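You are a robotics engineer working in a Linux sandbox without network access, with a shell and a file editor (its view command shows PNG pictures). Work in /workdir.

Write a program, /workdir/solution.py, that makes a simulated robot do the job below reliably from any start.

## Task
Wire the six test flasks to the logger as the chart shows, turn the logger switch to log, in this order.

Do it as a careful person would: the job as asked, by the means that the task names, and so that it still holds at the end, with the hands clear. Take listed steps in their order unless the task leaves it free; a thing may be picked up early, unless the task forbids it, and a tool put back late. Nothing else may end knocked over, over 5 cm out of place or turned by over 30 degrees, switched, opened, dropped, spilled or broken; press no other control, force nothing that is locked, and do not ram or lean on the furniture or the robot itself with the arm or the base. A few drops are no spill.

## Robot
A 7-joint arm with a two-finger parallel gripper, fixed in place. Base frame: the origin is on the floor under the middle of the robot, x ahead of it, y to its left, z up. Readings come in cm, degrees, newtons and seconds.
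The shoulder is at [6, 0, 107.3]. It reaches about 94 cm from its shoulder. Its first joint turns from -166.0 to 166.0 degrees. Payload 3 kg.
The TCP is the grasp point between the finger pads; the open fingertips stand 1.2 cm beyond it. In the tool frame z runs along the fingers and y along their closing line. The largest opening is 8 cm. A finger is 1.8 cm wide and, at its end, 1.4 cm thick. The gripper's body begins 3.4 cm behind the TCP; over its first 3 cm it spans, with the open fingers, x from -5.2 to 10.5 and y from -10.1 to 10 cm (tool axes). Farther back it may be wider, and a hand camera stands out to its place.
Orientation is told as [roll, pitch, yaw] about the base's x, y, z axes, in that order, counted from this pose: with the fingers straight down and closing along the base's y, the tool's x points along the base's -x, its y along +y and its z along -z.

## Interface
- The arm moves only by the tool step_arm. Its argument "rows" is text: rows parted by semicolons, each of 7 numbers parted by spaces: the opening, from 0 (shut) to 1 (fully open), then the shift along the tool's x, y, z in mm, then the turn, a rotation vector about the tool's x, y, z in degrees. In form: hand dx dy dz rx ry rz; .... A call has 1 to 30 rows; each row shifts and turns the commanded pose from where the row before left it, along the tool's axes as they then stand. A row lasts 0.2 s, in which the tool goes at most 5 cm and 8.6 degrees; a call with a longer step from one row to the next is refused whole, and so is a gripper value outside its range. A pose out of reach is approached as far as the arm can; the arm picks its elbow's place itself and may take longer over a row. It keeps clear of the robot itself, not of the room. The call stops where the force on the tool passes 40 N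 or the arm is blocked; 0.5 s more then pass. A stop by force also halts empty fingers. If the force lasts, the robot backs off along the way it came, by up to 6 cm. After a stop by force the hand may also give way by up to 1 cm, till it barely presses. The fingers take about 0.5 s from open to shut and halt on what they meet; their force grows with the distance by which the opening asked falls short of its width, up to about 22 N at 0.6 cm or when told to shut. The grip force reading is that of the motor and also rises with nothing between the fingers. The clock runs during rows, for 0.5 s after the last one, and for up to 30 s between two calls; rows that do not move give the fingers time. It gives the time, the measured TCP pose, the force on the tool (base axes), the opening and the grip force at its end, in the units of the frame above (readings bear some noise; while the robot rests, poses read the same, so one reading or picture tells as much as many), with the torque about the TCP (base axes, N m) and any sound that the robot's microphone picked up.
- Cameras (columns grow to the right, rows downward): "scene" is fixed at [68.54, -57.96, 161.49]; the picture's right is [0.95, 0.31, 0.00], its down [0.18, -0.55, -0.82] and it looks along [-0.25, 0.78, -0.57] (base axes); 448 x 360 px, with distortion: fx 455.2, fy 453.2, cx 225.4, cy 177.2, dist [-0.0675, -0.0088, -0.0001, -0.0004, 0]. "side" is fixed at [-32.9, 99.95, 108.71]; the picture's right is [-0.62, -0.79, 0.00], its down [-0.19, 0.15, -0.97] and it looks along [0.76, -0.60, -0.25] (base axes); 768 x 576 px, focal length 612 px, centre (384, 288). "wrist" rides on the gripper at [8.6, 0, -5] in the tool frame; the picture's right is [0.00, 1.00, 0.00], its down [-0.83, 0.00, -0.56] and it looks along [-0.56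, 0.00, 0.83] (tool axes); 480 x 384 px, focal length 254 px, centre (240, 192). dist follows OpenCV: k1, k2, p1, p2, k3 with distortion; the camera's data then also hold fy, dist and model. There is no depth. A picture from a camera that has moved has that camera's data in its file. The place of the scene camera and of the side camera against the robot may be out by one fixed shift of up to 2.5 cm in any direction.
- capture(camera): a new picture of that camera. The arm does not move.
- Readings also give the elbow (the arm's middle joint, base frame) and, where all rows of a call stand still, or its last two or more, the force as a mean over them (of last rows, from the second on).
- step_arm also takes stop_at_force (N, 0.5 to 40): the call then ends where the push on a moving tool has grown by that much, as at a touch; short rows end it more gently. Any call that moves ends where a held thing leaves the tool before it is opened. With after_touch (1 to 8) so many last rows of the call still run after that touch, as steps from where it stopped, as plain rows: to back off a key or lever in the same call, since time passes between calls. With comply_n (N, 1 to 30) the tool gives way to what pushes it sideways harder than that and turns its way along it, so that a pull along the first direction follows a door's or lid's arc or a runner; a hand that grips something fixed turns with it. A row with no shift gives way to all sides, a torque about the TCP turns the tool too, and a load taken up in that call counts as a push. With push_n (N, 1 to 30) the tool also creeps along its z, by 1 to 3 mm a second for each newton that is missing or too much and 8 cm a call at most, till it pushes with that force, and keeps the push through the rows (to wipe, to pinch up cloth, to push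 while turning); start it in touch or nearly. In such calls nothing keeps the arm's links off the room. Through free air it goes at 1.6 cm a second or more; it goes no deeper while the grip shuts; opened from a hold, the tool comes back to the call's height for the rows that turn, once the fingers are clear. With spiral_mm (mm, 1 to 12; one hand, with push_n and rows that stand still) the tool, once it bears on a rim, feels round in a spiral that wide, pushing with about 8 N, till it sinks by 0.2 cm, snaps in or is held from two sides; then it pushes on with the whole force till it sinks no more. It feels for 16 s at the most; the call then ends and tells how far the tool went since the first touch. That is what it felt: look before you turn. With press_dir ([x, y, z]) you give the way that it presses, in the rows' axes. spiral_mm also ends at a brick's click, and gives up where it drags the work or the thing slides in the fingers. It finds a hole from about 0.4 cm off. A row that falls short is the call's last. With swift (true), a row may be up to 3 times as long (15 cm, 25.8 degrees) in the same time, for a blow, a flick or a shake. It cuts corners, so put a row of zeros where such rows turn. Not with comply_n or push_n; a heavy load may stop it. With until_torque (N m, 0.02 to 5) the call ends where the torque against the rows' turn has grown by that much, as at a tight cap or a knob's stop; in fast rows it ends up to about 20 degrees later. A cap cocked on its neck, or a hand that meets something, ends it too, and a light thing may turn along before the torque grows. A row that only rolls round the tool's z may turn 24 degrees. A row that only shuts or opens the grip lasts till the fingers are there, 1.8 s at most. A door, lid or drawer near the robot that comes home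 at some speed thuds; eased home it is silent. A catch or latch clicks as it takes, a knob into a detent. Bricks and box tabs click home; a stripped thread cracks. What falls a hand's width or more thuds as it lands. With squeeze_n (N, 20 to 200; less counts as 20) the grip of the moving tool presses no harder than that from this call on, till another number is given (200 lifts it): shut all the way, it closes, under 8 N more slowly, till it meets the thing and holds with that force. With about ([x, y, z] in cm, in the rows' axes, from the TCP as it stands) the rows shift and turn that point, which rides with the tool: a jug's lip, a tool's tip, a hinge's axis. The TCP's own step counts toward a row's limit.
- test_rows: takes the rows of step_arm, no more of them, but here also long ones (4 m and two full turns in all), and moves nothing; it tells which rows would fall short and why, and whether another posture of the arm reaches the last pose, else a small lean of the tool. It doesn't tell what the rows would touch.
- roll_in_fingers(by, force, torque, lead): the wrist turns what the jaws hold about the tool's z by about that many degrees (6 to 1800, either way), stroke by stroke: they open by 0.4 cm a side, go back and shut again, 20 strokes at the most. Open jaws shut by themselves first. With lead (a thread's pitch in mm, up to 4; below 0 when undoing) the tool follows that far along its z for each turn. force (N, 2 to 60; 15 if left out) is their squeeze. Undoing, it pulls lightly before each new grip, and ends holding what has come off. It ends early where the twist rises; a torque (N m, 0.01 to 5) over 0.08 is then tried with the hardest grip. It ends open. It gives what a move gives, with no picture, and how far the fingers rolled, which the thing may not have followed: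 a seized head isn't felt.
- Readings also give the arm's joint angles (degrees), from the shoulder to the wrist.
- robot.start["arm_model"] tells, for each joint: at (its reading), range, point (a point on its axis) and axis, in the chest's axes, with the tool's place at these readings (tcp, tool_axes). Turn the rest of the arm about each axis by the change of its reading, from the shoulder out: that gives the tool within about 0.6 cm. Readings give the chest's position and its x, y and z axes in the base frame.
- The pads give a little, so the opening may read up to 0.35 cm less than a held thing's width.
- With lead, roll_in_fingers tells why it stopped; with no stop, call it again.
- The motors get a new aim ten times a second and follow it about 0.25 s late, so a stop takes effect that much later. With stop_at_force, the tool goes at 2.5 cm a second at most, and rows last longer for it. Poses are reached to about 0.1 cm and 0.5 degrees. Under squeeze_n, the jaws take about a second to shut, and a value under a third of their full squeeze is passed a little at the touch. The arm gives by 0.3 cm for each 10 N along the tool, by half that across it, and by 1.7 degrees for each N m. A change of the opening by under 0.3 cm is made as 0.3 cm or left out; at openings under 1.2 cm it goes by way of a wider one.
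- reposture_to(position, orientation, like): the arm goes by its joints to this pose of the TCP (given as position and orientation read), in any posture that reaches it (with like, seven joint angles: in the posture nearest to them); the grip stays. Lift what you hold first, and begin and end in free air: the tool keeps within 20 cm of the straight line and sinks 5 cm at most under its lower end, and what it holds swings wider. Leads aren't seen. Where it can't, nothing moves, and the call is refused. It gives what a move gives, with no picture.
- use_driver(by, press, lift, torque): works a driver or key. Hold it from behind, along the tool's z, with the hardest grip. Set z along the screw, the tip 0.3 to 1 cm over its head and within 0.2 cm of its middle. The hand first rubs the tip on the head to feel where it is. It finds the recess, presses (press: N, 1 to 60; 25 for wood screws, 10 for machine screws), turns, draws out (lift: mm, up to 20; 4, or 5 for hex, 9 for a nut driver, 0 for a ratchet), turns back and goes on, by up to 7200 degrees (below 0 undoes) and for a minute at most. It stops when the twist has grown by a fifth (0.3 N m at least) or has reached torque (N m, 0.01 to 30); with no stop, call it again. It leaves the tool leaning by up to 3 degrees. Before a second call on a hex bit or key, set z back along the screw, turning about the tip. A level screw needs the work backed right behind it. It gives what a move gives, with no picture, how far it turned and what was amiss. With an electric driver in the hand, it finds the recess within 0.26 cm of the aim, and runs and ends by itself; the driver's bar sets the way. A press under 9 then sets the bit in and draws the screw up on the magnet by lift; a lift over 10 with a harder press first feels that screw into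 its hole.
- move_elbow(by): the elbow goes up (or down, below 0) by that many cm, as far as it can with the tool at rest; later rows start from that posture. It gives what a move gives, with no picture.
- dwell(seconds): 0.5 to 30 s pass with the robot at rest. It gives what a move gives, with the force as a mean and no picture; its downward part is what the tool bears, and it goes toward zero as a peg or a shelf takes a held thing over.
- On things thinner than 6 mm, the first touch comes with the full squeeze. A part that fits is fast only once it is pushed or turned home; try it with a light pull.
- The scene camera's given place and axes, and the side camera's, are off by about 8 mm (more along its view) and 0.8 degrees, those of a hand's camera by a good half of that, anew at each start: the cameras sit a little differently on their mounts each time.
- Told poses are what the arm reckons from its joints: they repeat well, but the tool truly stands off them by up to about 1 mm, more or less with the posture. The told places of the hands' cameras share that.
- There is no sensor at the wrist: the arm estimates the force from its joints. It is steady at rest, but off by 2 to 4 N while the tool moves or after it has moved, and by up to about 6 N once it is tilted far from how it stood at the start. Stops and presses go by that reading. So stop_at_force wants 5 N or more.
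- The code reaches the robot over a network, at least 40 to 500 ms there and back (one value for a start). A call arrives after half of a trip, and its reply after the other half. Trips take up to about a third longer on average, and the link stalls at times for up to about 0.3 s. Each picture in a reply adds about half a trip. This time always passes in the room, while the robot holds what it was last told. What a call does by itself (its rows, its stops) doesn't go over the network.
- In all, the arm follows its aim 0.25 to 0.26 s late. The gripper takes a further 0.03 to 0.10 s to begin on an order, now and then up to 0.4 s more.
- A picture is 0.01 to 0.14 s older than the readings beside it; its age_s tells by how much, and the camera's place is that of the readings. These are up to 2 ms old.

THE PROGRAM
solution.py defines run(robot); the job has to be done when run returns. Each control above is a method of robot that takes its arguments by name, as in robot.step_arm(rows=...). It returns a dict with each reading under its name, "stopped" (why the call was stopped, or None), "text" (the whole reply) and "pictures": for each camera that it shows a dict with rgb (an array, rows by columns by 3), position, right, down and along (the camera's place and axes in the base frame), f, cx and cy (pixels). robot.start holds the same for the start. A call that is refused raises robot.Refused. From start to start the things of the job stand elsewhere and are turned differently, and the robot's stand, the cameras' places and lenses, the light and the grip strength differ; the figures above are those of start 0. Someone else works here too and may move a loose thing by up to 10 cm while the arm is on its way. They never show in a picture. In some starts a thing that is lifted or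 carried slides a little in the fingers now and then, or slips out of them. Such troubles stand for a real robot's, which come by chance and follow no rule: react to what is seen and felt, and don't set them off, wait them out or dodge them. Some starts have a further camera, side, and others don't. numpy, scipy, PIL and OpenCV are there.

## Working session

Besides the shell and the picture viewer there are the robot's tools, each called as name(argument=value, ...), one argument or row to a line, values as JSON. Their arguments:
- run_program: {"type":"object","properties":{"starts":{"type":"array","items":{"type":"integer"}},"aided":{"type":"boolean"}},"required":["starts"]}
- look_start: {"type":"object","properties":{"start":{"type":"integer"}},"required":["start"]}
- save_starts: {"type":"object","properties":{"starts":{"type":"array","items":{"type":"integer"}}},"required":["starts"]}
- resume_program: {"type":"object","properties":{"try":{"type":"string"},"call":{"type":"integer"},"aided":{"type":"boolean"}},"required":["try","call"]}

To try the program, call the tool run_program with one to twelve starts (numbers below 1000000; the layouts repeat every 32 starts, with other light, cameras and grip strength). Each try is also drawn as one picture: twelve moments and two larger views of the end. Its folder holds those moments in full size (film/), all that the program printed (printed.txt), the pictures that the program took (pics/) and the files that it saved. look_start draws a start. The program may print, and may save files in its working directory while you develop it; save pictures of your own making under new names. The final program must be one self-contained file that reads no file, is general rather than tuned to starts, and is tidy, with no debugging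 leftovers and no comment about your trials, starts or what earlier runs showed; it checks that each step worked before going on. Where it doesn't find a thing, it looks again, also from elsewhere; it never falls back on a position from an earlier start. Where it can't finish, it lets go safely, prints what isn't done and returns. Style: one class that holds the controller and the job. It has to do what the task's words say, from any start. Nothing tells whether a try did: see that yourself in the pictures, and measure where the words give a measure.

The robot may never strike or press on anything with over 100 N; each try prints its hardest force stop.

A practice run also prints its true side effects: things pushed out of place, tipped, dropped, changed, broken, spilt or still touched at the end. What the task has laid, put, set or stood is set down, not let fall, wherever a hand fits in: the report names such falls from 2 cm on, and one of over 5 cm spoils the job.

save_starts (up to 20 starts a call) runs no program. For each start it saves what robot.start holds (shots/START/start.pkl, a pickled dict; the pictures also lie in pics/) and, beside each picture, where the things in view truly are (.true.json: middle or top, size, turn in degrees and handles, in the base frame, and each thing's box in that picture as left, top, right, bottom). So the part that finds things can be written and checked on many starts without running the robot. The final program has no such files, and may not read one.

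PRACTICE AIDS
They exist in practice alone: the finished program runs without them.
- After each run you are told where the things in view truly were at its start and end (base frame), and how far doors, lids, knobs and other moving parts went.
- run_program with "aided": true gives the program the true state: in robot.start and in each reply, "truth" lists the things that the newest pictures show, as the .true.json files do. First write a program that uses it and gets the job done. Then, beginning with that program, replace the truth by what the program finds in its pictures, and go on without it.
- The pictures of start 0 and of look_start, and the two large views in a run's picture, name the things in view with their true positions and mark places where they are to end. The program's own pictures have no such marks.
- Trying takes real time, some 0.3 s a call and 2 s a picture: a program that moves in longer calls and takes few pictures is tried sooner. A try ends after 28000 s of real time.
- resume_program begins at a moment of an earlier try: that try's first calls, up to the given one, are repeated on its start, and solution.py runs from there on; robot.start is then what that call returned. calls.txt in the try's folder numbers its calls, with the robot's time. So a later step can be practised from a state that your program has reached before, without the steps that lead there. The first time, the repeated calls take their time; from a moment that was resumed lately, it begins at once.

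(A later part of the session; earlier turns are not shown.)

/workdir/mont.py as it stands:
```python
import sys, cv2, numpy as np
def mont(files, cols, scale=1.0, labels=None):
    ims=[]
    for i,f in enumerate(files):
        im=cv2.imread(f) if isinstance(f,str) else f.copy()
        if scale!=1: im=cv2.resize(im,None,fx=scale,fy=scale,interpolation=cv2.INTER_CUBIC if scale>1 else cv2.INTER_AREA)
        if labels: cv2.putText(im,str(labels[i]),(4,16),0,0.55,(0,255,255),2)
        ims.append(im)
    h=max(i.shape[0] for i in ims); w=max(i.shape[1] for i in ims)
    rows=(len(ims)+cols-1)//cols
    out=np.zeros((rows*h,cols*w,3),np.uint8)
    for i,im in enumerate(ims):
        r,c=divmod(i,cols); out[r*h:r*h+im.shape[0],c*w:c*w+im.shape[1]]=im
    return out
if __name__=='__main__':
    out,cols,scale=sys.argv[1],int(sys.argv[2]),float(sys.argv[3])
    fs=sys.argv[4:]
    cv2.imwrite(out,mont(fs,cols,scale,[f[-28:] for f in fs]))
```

View /workdir/v/a.png

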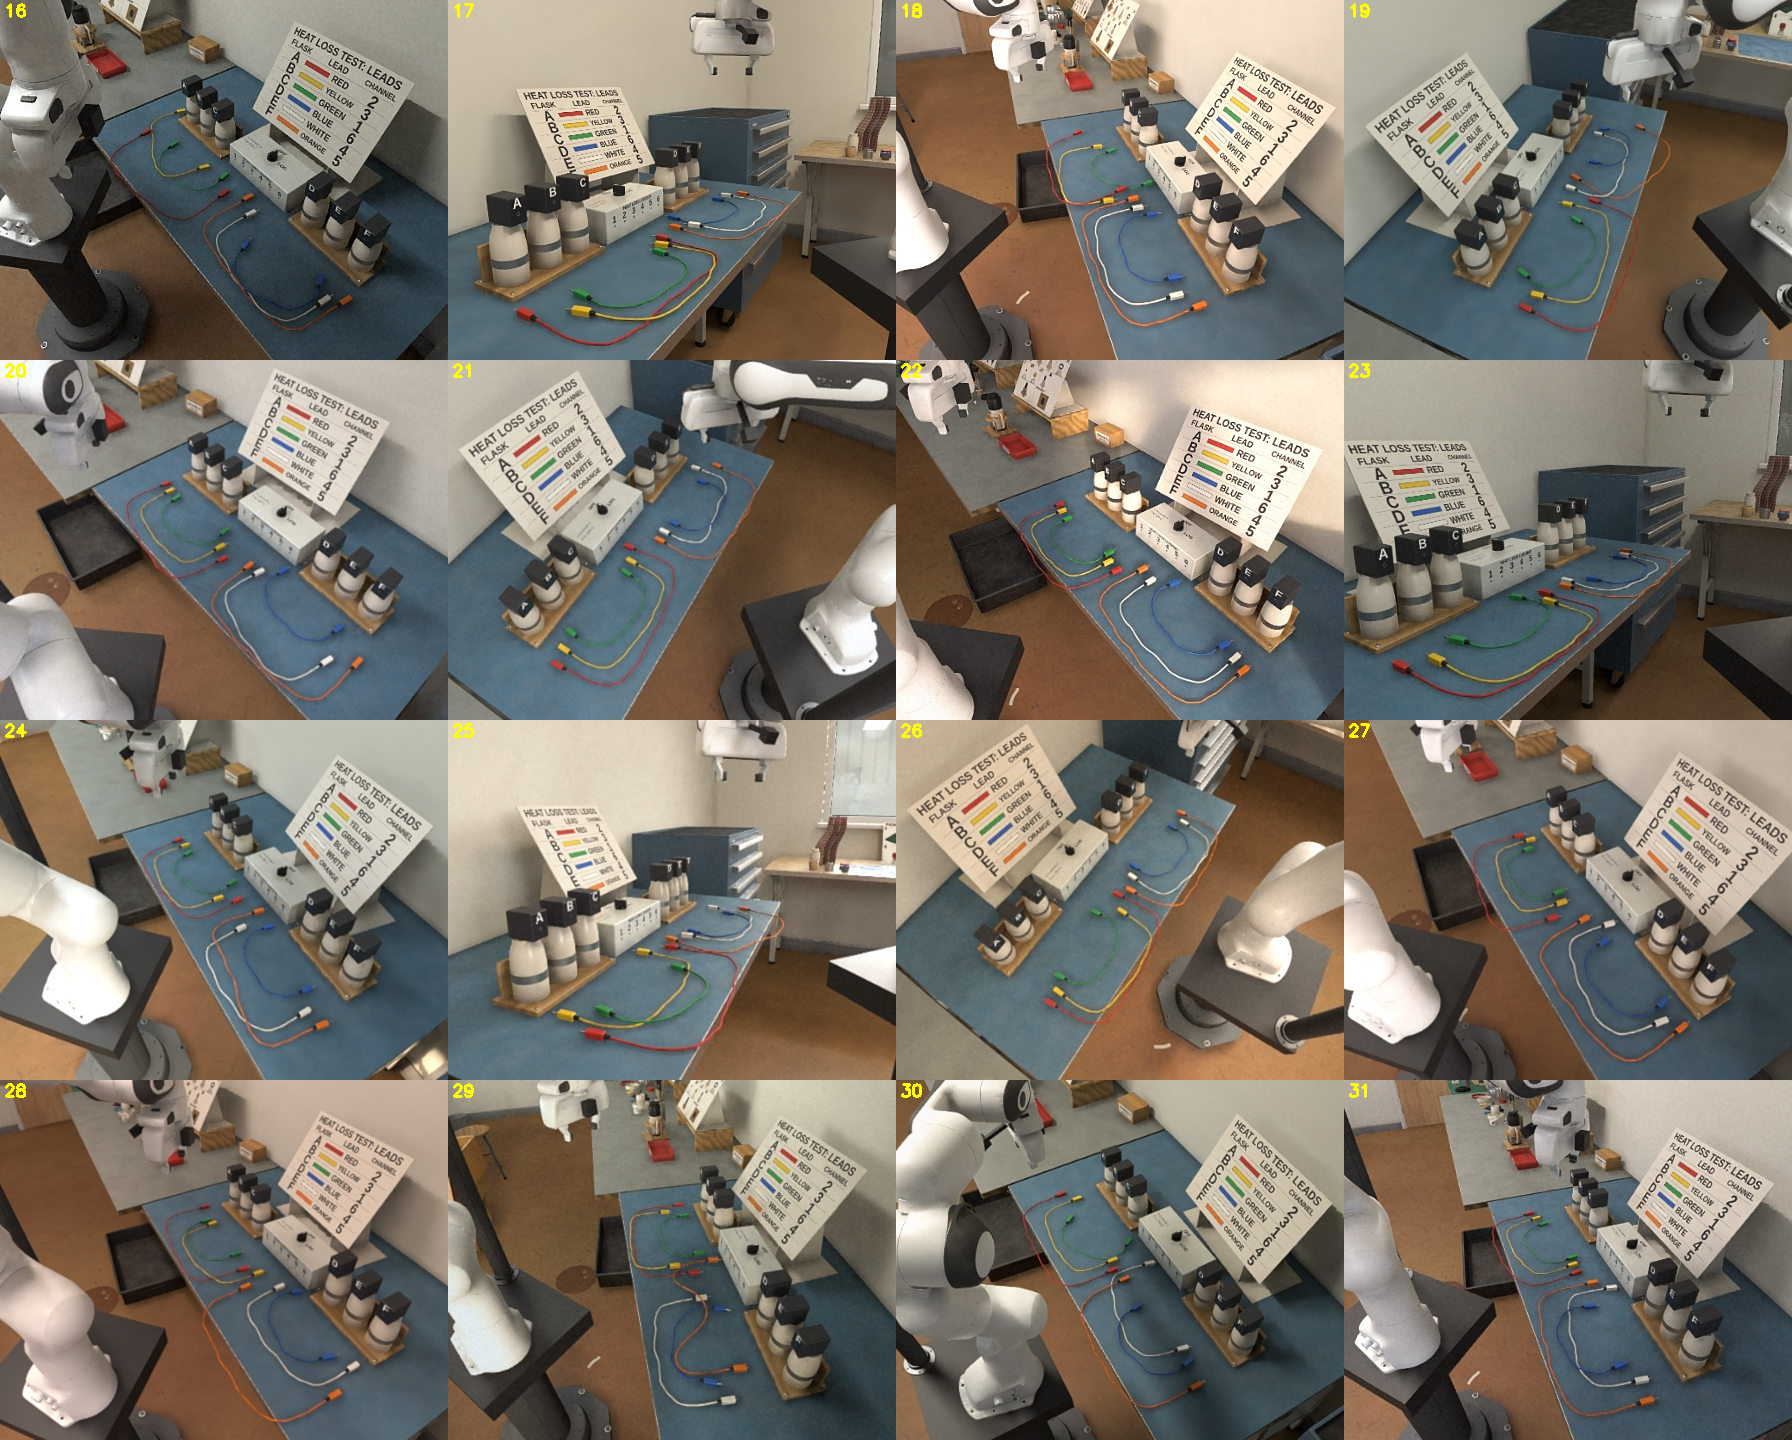

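View /workdir/v/b.png

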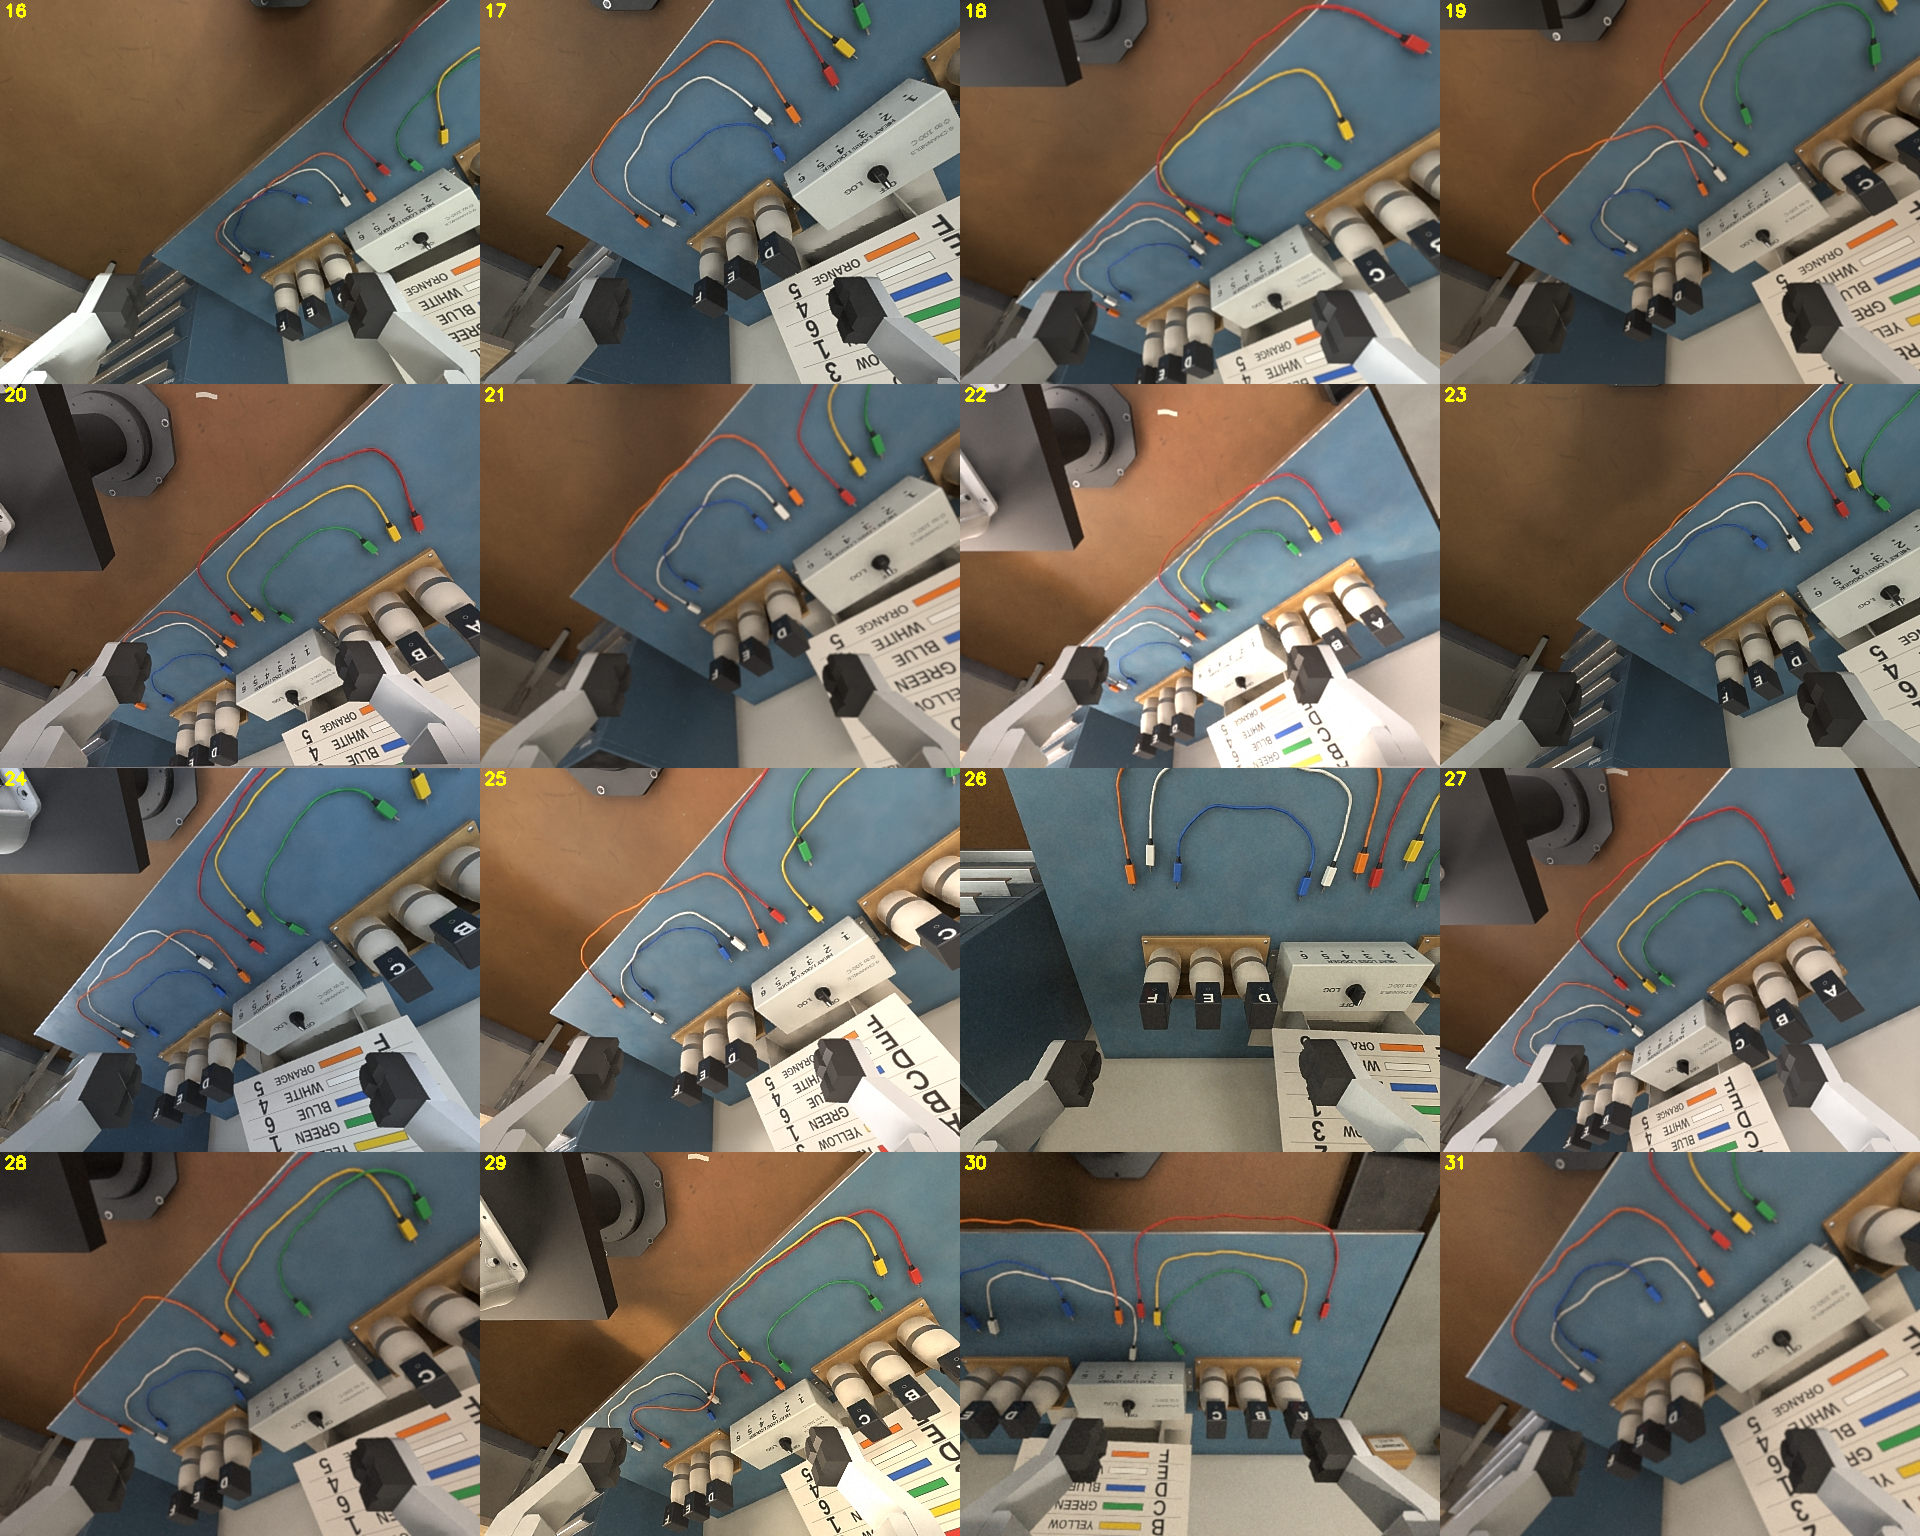

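```bash
cd /workdir; python3 - <<'E'
from mont import *
cv2.imwrite('v/a.png',mont([f'shots/{i}/pics/000_side.png' for i in [1,2,9,29]],2,1,[1,2,9,29]))
import json
for s in [1,9]:
  seen={}
  for c in ['scene','wrist','side']:
    for th in json.load(open(f'shots/{s}/pics/000_{c}.true.json'))['things']:
        seen[(th['name'],tuple(th['centre']))]=th
  for k,th in sorted(seen.items()):
    if 'plug' in k[0]: print(s,k,th['yaw'],th['tilt'])
E
```

```text
1 ('blue plug', (51.8, -11.2, 73.7)) -76.0 88
1 ('blue plug', (57.3, -33.0, 73.6)) -75.0 90
1 ('green plug', (54.1, 11.7, 73.7)) -93.0 89
1 ('green plug', (55.1, 33.3, 73.6)) -96.0 90
1 ('red plug', (49.2, 3.9, 73.6)) -95.0 90
1 ('red plug', (52.6, 43.2, 73.6)) -95.0 90
1 ('white plug', (55.7, -39.0, 73.6)) -103.0 90
1 ('white plug', (59.9, -8.2, 73.6)) -96.0 90
1 ('yellow plug', (58.1, 7.6, 73.6)) -106.0 90
1 ('yellow plug', (58.4, 38.3, 73.6)) -102.0 90
9 ('blue plug', (68.4, -0.9, 73.6)) -84.0 90
9 ('blue plug', (70.8, -23.5, 73.6)) -84.0 90
9 ('green plug', (65.6, 20.8, 73.6)) -103.0 90
9 ('green plug', (70.9, 42.9, 73.6)) -103.0 90
9 ('red plug', (63.1, 51.8, 73.6)) -86.0 90
9 ('red plug', (66.1, 12.4, 73.6)) -86.0 90
9 ('white plug', (69.3, -28.2, 73.6)) -92.0 90
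9 ('white plug', (70.2, 2.9, 73.6)) -92.0 90
9 ('yellow plug', (67.3, 48.1, 73.6)) -88.0 90
9 ('yellow plug', (68.1, 17.0, 73.6)) -88.0 90
```

View /workdir/v/a.png

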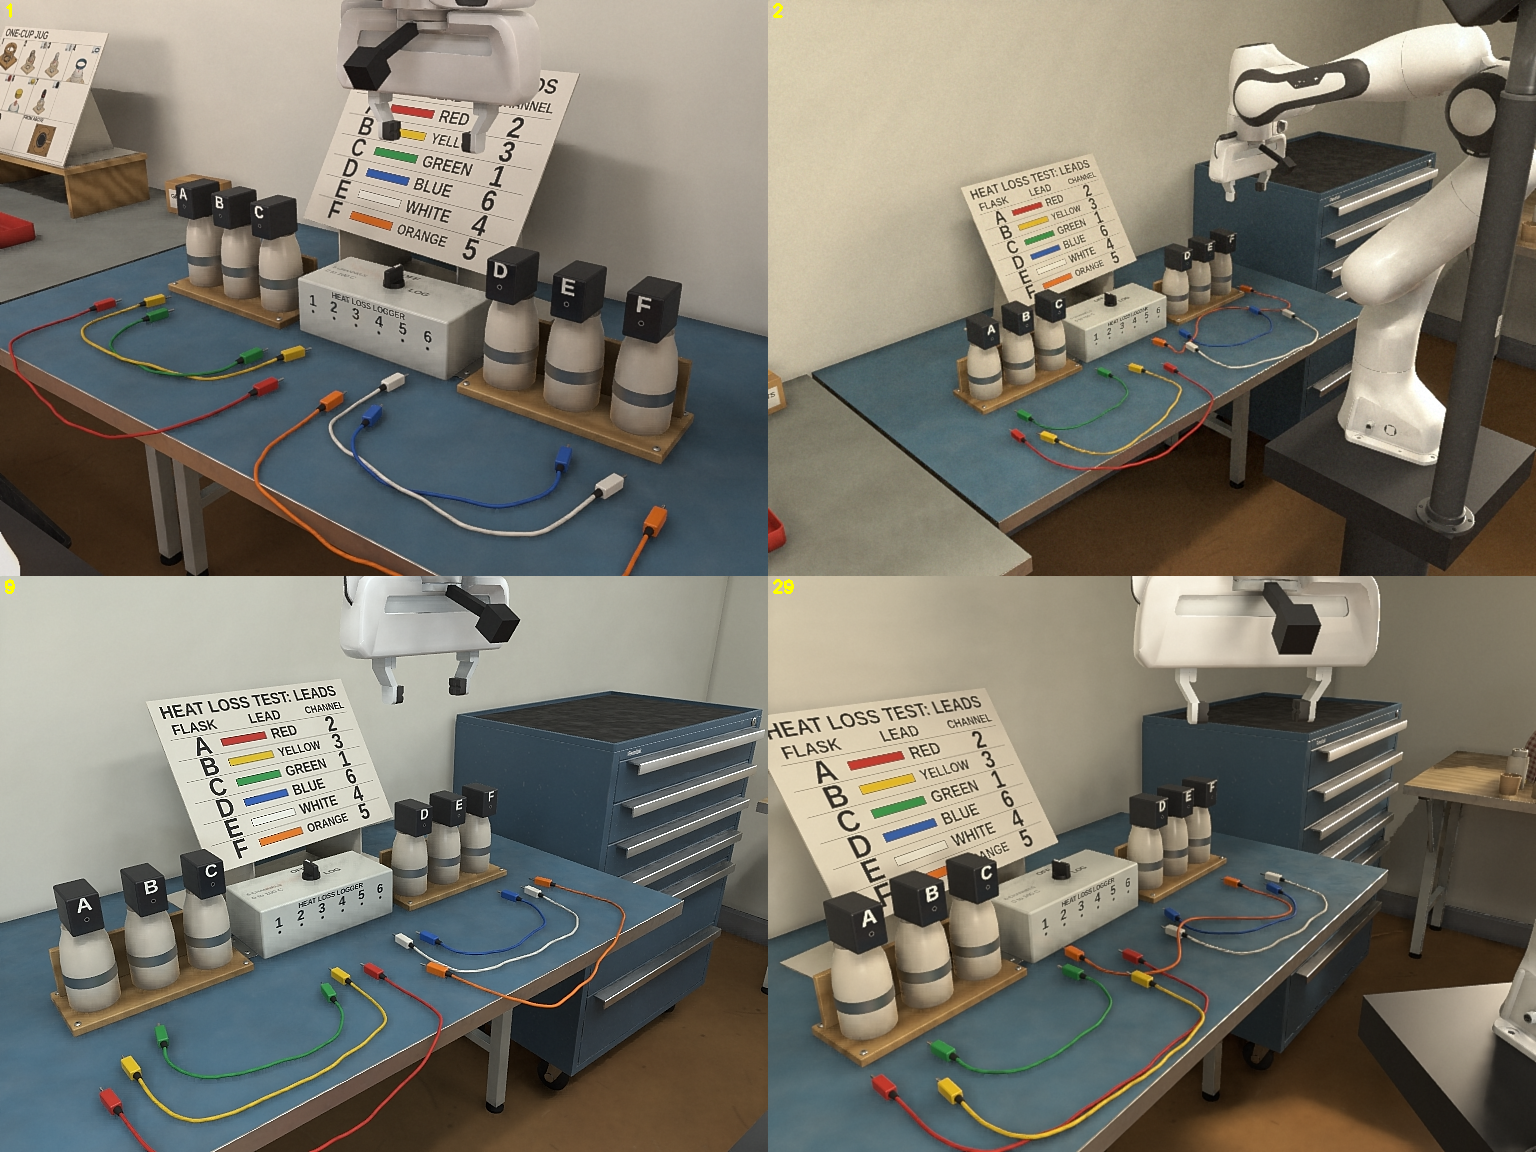

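```bash
cd /workdir; cat > lib0.py <<'E'
import pickle, time
import numpy as np, cv2
from scipy.spatial.transform import Rotation as Rot
R0=np.diag([-1.,1.,-1.])
def Rz(a): return Rot.from_euler('z',a,degrees=True).as_matrix()
def Ry(a): return Rot.from_euler('y',a,degrees=True).as_matrix()
def Rx(a): return Rot.from_euler('x',a,degrees=True).as_matrix()
def toolR(yaw=0,tilt=0,roll=0):
    return Rz(yaw)@Ry(-tilt)@Rx(roll)@R0
class Arm:
    def __init__(s,robot):
        s.r=robot; s.last=robot.start; s.g=min(1,s.last['grip_width']/8); s.log=[]; s.n=0
    def pose(s):
        return np.array(s.last['position'],float), Rot.from_euler('xyz',s.last['orientation'],degrees=True).as_matrix()@R0
    def rows(s,p,R,step=4.0,astep=8.0,g=None):
        p0,Ra=s.pose()
        rv=Rot.from_matrix(Ra.T@R).as_rotvec(degrees=True)
        n=max(1,int(np.ceil(max(np.linalg.norm(p-p0)/step,np.linalg.norm(rv)/astep))))
        out=[]
        for i in range(n):
            Ri=Ra@Rot.from_rotvec(rv*i/n,degrees=True).as_matrix()
            out.append([s.g,*(Ri.T@(p-p0)/n*10),*(rv/n)])
        return out
    def send(s,rows,**k):
        for i in range(0,len(rows),30):
            s.last=s.r.step_arm(rows='; '.join(' '.join('%.3f'%v for v in r) for r in rows[i:i+30]),**k)
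            if s.last['stopped']: break
        return s.last
    def go(s,p,R,step=4.0,astep=8.0,**k):
        p=np.array(p,float)
        r=s.send(s.rows(p,R,step,astep),**k)
        q,Q=s.pose()
        print('go',np.round(p,2),'err',np.round(q-p,2),'rot',np.round(Rot.from_matrix(Q@R.T).as_rotvec(degrees=True),2),'t',r['time'],'F',r['force'],'stop',r['stopped'],'pics',list(r.get('pictures',{})),'J',r['joint angles'])
        return r
    def grip(s,g,**k):
        s.g=g
        r=s.send([[g,0,0,0,0,0,0]],**k)
        print('grip',g,r['grip_width'],r['grip_force'],r['time'])
        return r
    def snap(s,cam='wrist',tag=''):
        r=s.r.capture(camera=cam)
        s.log.append((tag,cam,{k:v for k,v in r.items()}))
        return r
    def save(s,name='log.pkl'):
        pickle.dump(s.log,open(name,'wb'))
E
cat lib0.py > solution.py; cat >> solution.py <<'E'
def run(robot):
    a=Arm(robot)
    r=a.go([50,0,108],toolR(0,0)); print(r['text']); print(r.keys())
    r=a.snap(); print(r['text']); print(r.keys())
    for y in (2,25,-22):
        a.go([50,y,100],toolR(0,20)); a.snap()
    for y in (-30,-10,2,14,34):
        a.go([55,y,92],toolR(0,30)); a.snap()
    for y in (34,26,18,2,-14,-22,-30):
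        a.go([60,y,88],toolR(0,30)); a.snap()
    a.go([58,2,88],toolR(0,15))
    for y in (-4,2,8):
        a.go([60,y,80],toolR(0,15)); a.snap()
    a.go([60,2,95],toolR(0,0))
    a.go([72,2,92],toolR(0,0)); a.snap()
    a.go([70,2,100],toolR(0,0)); a.snap()
    a.go([60,2,105],toolR(0,45)); a.snap()
    a.go([52,-8,90],toolR(0,0)); a.snap()
    a.go([58,-8.2,80],toolR(0,0)); a.snap()
    a.grip(0.4); a.snap()
    a.grip(0.0); a.snap()
    a.snap('side')
    a.save()
E
```

```text
(no output)
```

run_program(
  starts=[1],
  aided=true,
)

```text
start 1: the program ran to its end; ended at 48 s after 55 calls; force stops 0; side effects: none; picture: runs/003_start1/film.png
truly, at the start (base frame, cm): red lead middle [36.9, 24.9, 72.1]; red plug middle [52.6, 43.2, 73.6], turned -95.0 degrees; red plug middle [49.2, 3.9, 73.6], turned -95.0 degrees; yellow lead middle [46.9, 25.3, 73.3]; yellow plug middle [58.4, 38.3, 73.6], turned -102.0 degrees; yellow plug middle [58.1, 7.6, 73.6], turned -106.0 degrees; green lead middle [46.0, 23.2, 73.4]; green plug middle [55.1, 33.3, 73.6], turned -96.0 degrees; green plug middle [54.1, 11.7, 73.7], turned -93.0 degrees; blue lead middle [46.3, -24.1, 73.4]; blue plug middle [57.3, -33.0, 73.6], turned -75.0 degrees; blue plug middle [51.8, -11.2, 73.7], turned -76.0 degrees; white lead middle [46.4, -22.0, 73.3]; white plug middle [55.7, -39.0, 73.6], turned -103.0 degrees; white plug middle [59.9, -8.2, 73.6], turned -96.0 degrees; orange lead middle [38.1, -25.4, 72.8]
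truly, at the end (base frame, cm): red lead middle [36.9, 24.9, 72.1]; red plug middle [52.6, 43.2, 73.6], turned -95.0 degrees; red plug middle [49.2, 3.9, 73.6], turned -95.0 degrees; yellow lead middle [46.9, 25.3, 73.3]; yellow plug middle [58.4, 38.3, 73.6], turned -102.0 degrees; yellow plug middle [58.1, 7.6, 73.6], turned -106.0 degrees; green lead middle [46.0, 23.2, 73.4]; green plug middle [55.1, 33.3, 73.6], turned -96.0 degrees; green plug middle [54.1, 11.7, 73.7], turned -93.0 degrees; blue lead middle [46.3, -24.1, 73.4]; blue plug middle [57.3, -33.0, 73.6], turned -75.0 degrees; blue plug middle [51.8, -11.2, 73.7], turned -76.0 degrees; white lead middle [46.4, -22.0, 73.3]; white plug middle [55.7, -39.0, 73.6], turned -103.0 degrees; white plug middle [59.9, -8.2, 73.6], turned -96.0 degrees; orange lead middle [38.1, -25.4, 72.8]
 None pics [] J [141.8, -45.1, -113.5, 125.2, -98.1, 44.4, 93.1]
go [60. 18. 88.] err [-0.01  0.02 -0.03] rot [ 0.09  0.3  -0.15] t 23.4 F [-1.3, -0.1, 2.1] stop None pics [] J [130.1, -41.1, -113.1, 130.7, -99.3, 37.2, 89.4]
go [60.  2. 88.] err [-0.03  0.07  0.04] rot [-0.17 -0.    0.1 ] t 25.2 F [-1.4, 2.6, 1.3] stop None pics [] J [109.8, -36.5, -115.5, 135.2, -101.9, 23.3, 76.6]
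go [ 60. -14.  88.] err [-0.01 -0.05  0.06] rot [-0.09 -0.    0.15] t 26.9 F [-1.2, 1.0, 0.5] stop None pics [] J [96.6, -38.1, -121.7, 131.8, -91.0, 13.4, 49.1]
go [ 60. -22.  88.] err [ 0.02  0.09 -0.06] rot [ 0.17 -0.3  -0.1 ] t 27.9 F [-2.1, 2.7, 2.0] stop None pics [] J [90.0, -43.5, -121.7, 128.2, -81.4, 14.1, 30.9]
go [ 60. -30.  88.] err [ 0.02 -0.03  0.04] rot [-0.17  0.2   0.  ] t 29.2 F [-1.3, 2.0, 0.3] stop None pics [] J [84.1, -50.6, -119.3, 122.2, -72.1, 19.4, 12.8]
go [58.  2. 88.] err [-0.03  0.07  0.02] rot [-0.1  -0.3  -0.33] t 31.8 F [-1.2, 2.1, 0.1] stop None pics [] J [108.0, -34.4, -111.2, 137.1, -70.1, 30.9, 51.3]
go [60. -4. 80.] err [-0.02  0.03  0.  ] rot [0.19 0.2  0.15] t 33.0 F [-0.4, 1.6, 0.9] stop None pics [] J [115.3, -45.1, -127.3, 128.9, -81.7, 27.9, 50.6]
go [60.  2. 80.] err [ 0.05 -0.07 -0.01] rot [0.1  0.1  0.03] t 34.2 F [-1.7, 1.5, 0.9] stop None pics [] J [122.0, -44.8, -126.9, 128.9, -83.5, 29.5, 59.0]
go [60.  8. 80.] err [-0.02  0.02 -0.03] rot [-0.1   0.1  -0.13] t 35.2 F [-0.5, 0.9, 0.0] stop None pics [] J [128.3, -46.2, -125.5, 127.9, -85.0, 33.0, 66.5]
go [60.  2. 95.] err [-0.03  0.03  0.02] rot [ 0.1 -0.2  0.3] t 37.1 F [0.0, 2.0, -0.2] stop None pics [] J [106.3, -38.6, -99.2, 124.9, -46.5, 57.9, 33.4]
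go [72.  2. 92.] err [ 0.05 -0.1  -0.05] rot [-0.2  0.1 -0.3] t 38.5 F [-1.9, 1.9, -1.1] stop None pics [] J [131.1, -51.1, -116.5, 97.6, -50.4, 64.9, 30.3]
go [ 70.   2. 100.] err [-0.08  0.    0.09] rot [ 0.  -0.2  0.1] t 39.9 F [-0.1, 0.9, -0.6] stop None pics [] J [124.2, -44.0, -108.0, 100.3, -44.7, 70.0, 28.3]
go [ 60.   2. 105.] err [ 0.06  0.01 -0.03] rot [ 0.07  0.3  -0.03] t 41.9 F [-0.7, 2.1, -0.1] stop None pics [] J [66.5, -18.1, -72.1, 140.4, -89.2, 8.9, 73.7]
go [52. -8. 90.] err [-0.03 -0.07 -0.02] rot [ 0.1 -0.1  0.2] t 43.8 F [-0.1, -0.8, 0.4] stop None pics [] J [84.6, -35.1, -97.0, 140.1, -50.4, 47.6, 24.9]
go [58.  -8.2 80. ] err [0.11 0.02 0.03] rot [0.  0.  0.1] t 45.0 F [-0.3, -0.6, -1.2] stop None pics [] J [110.8, -46.6, -122.8, 126.0, -62.0, 43.8, 31.3]
grip 0.4 3.22 0.1 46.3
grip 0.0 0.0 20.6 47.4
```

```bash
cd /workdir; ls runs/003_start1 runs/003_start1/pics | head -70; head -60 runs/003_start1/printed.txt | cut -c1-250; head -20 runs/003_start1/calls.txt | cut -c1-200
```

```text
runs/003_start1:
calls.txt
film
film.png
log.pkl
pics
printed.txt
solution.py

runs/003_start1/pics:
000_scene.json
000_scene.png
000_side.json
000_side.png
000_wrist.json
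000_wrist.png
002_wrist.json
002_wrist.png
004_wrist.json
004_wrist.png
006_wrist.json
006_wrist.png
009_wrist.json
009_wrist.png
011_wrist.json
011_wrist.png
013_wrist.json
013_wrist.png
016_wrist.json
016_wrist.png
018_wrist.json
018_wrist.png
020_wrist.json
020_wrist.png
023_wrist.json
023_wrist.png
025_wrist.json
025_wrist.png
027_wrist.json
027_wrist.png
029_wrist.json
029_wrist.png
032_wrist.json
032_wrist.png
034_wrist.json
034_wrist.png
036_wrist.json
036_wrist.png
040_wrist.json
040_wrist.png
042_wrist.json
042_wrist.png
044_wrist.json
044_wrist.png
048_wrist.json
048_wrist.png
050_wrist.json
050_wrist.png
052_wrist.json
052_wrist.png
055_wrist.json
055_wrist.png
057_wrist.json
057_wrist.png
059_wrist.json
059_wrist.png
061_wrist.json
061_wrist.png
062_side.json
062_side.png
go [ 50.   0. 108.] err [-0.05  0.   -0.08] rot [-0.1  0.   0. ] t 1.8 F [0.5, 1.1, -0.2] stop None pics [] J [23.3, -20.5, -21.7, 137.7, -8.6, 61.8, 6.9]
time: 1.8
position: [49.95, 0.0, 107.92]
orientation: [-0.1, 0.0, 0.0]
force: [0.5, 1.1, -0.2]
moment: [-0.1, -0.07, 0.0]
grip_width: 8.01
grip_force: 0.1
joint angles: [23.3, -20.5, -21.7, 137.7, -8.6, 61.8, 6.9]
elbow: [3.61, -4.31, 139.58]
joints allow a turn about the tool's z of: [120.0, -250.0]
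chest position: [0.01, -0.01, 107.29]
chest axes: [[1.0, 0.0001, 0.0], [-0.0001, 1.0, 0.0], [0.0, 0.0, 1.0]]
dict_keys(['stopped', 'text', 'time', 'position', 'orientation', 'force', 'moment', 'grip_width', 'grip_force', 'joint angles', 'elbow', "joints allow a turn about the tool's z of", 'chest position', 'chest axes', 'truth', 'pictures'])
taken
dict_keys(['stopped', 'text', 'taken', 'truth', 'pictures'])
go [ 50.   2. 100.] err [ 0.01 -0.02  0.02] rot [ 0.09 -0.1  -0.27] t 3.1 F [-1.6, 2.2, -2.3] stop None pics [] J [20.5, -20.7, -20.4, 157.8, -18.7, 22.5, 16.5]
go [ 50.  25. 100.] err [-0.09  0.07 -0.01] rot [-0.19 -0.   -0.07] t 4.9 F [-2.3, -0.1, 1.7] stop None pics [] J [26.8, -7.6, 3.8, 144.2, -21.3, 27.7, 48.1]
go [ 50. -22. 100.] err [ 0.24 -0.01 -0.15] rot [ 0.38 -0.1   0.44] t 8.2 F [-1.0, 2.2, 0.2] stop None pics [] J [25.3, -15.9, -54.8, 147.3, -6.1, 24.8, -25.6]
go [ 55. -30.  92.] err [ 0.05 -0.01  0.03] rot [-0.   0.6  0.2] t 10.0 F [-0.8, 1.1, 0.9] stop None pics [] J [91.1, -21.4, -124.6, 137.8, 6.6, 6.1, -45.8]
go [ 55. -10.  92.] err [0.11 0.01 0.02] rot [-0.09 -0.4  -0.45] t 11.9 F [-1.4, 1.0, 1.0] stop None pics [] J [103.8, -8.9, -113.8, 154.0, 16.0, -8.0, -28.4]
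go [55.  2. 92.] err [-0.04  0.07 -0.07] rot [-0.35 -0.1  -0.1 ] t 15.3 F [-0.1, 1.4, 0.6] stop None pics [] J [97.6, -17.6, -105.9, 145.1, -92.5, 10.5, 76.1]
go [55. 14. 92.] err [-0.02 -0.01  0.06] rot [ 0.17  0.2  -0.1 ] t 16.6 F [-0.9, 1.0, 0.1] stop None pics [] J [114.0, -20.9, -104.1, 142.5, -89.4, 21.8, 86.8]
go [55. 34. 92.] err [-0.1  -0.12  0.07] rot [0.35 0.1  0.1 ] t 19.2 F [-1.1, 1.3, 0.1] stop None pics [] J [151.2, -35.6, -111.9, 125.9, -86.4, 44.9, 97.0]
go [60. 34. 88.] err [-0.05  0.11  0.02] rot [-0.09 -0.2   0.15] t 21.1 F [-0.5, 0.9, 1.4] stop None pics [] J [154.9, -49.3, -115.4, 116.9, -95.7, 50.6, 95.2]
go [60. 26. 88.] err [ 0.01 -0.04  0.1 ] rot [ 0.  -0.2  0.2] t 22.3 F [-2.1, 2.1, 0.7] stop None pics [] J [141.8, -45.1, -113.5, 125.2, -98.1, 44.4, 93.1]
go [60. 18. 88.] err [-0.01  0.02 -0.03] rot [ 0.09  0.3  -0.15] t 23.4 F [-1.3, -0.1, 2.1] stop None pics [] J [130.1, -41.1, -113.1, 130.7, -99.3, 37.2, 89.4]
go [60.  2. 88.] err [-0.03  0.07  0.04] rot [-0.17 -0.    0.1 ] t 25.2 F [-1.4, 2.6, 1.3] stop None pics [] J [109.8, -36.5, -115.5, 135.2, -101.9, 23.3, 76.6]
go [ 60. -14.  88.] err [-0.01 -0.05  0.06] rot [-0.09 -0.    0.15] t 26.9 F [-1.2, 1.0, 0.5] stop None pics [] J [96.6, -38.1, -121.7, 131.8, -91.0, 13.4, 49.1]
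go [ 60. -22.  88.] err [ 0.02  0.09 -0.06] rot [ 0.17 -0.3  -0.1 ] t 27.9 F [-2.1, 2.7, 2.0] stop None pics [] J [90.0, -43.5, -121.7, 128.2, -81.4, 14.1, 30.9]
go [ 60. -30.  88.] err [ 0.02 -0.03  0.04] rot [-0.17  0.2   0.  ] t 29.2 F [-1.3, 2.0, 0.3] stop None pics [] J [84.1, -50.6, -119.3, 122.2, -72.1, 19.4, 12.8]
go [58.  2. 88.] err [-0.03  0.07  0.02] rot [-0.1  -0.3  -0.33] t 31.8 F [-1.2, 2.1, 0.1] stop None pics [] J [108.0, -34.4, -111.2, 137.1, -70.1, 30.9, 51.3]
go [60. -4. 80.] err [-0.02  0.03  0.  ] rot [0.19 0.2  0.15] t 33.0 F [-0.4, 1.6, 0.9] stop None pics [] J [115.3, -45.1, -127.3, 128.9, -81.7, 27.9, 50.6]
go [60.  2. 80.] err [ 0.05 -0.07 -0.01] rot [0.1  0.1  0.03] t 34.2 F [-1.7, 1.5, 0.9] stop None pics [] J [122.0, -44.8, -126.9, 128.9, -83.5, 29.5, 59.0]
go [60.  8. 80.] err [-0.02  0.02 -0.03] rot [-0.1   0.1  -0.13] t 35.2 F [-0.5, 0.9, 0.0] stop None pics [] J [128.3, -46.2, -125.5, 127.9, -85.0, 33.0, 66.5]
go [60.  2. 95.] err [-0.03  0.03  0.02] rot [ 0.1 -0.2  0.3] t 37.1 F [0.0, 2.0, -0.2] stop None pics [] J [106.3, -38.6, -99.2, 124.9, -46.5, 57.9, 33.4]
go [72.  2. 92.] err [ 0.05 -0.1  -0.05] rot [-0.2  0.1 -0.3] t 38.5 F [-1.9, 1.9, -1.1] stop None pics [] J [131.1, -51.1, -116.5, 97.6, -50.4, 64.9, 30.3]
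go [ 70.   2. 100.] err [-0.08  0.    0.09] rot [ 0.  -0.2  0.1] t 39.9 F [-0.1, 0.9, -0.6] stop None pics [] J [124.2, -44.0, -108.0, 100.3, -44.7, 70.0, 28.3]
go [ 60.   2. 105.] err [ 0.06  0.01 -0.03] rot [ 0.07  0.3  -0.03] t 41.9 F [-0.7, 2.1, -0.1] stop None pics [] J [66.5, -18.1, -72.1, 140.4, -89.2, 8.9, 73.7]
go [52. -8. 90.] err [-0.03 -0.07 -0.02] rot [ 0.1 -0.1  0.2] t 43.8 F [-0.1, -0.8, 0.4] stop None pics [] J [84.6, -35.1, -97.0, 140.1, -50.4, 47.6, 24.9]
go [58.  -8.2 80. ] err [0.11 0.02 0.03] rot [0.  0.  0.1] t 45.0 F [-0.3, -0.6, -1.2] stop None pics [] J [110.8, -46.6, -122.8, 126.0, -62.0, 43.8, 31.3]
grip 0.4 3.22 0.1 46.3
grip 0.0 0.0 20.6 47.4
1 1.8 s step_arm
2 1.9 s capture
3 3.1 s step_arm
4 3.1 s capture
5 4.9 s step_arm
6 5.0 s capture
7 8.2 s step_arm
8 8.2 s capture
9 10.0 s step_arm
10 10.1 s capture
11 11.9 s step_arm
12 11.9 s capture
13 15.3 s step_arm
14 15.4 s capture
15 16.6 s step_arm
16 16.7 s capture
17 19.2 s step_arm
18 19.3 s capture
19 21.1 s step_arm
20 21.1 s capture
```

```bash
cd /workdir; python3 - <<'E'
from mont import *
import glob
fs=sorted(glob.glob('runs/003_start1/pics/*wrist.png'))[1:]
cv2.imwrite('v/a.png',mont(fs[:16],4,1,list(range(16))))
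cv2.imwrite('v/b.png',mont(fs[16:],4,1,list(range(16,len(fs)))))
E
```

```text
(no output)
```

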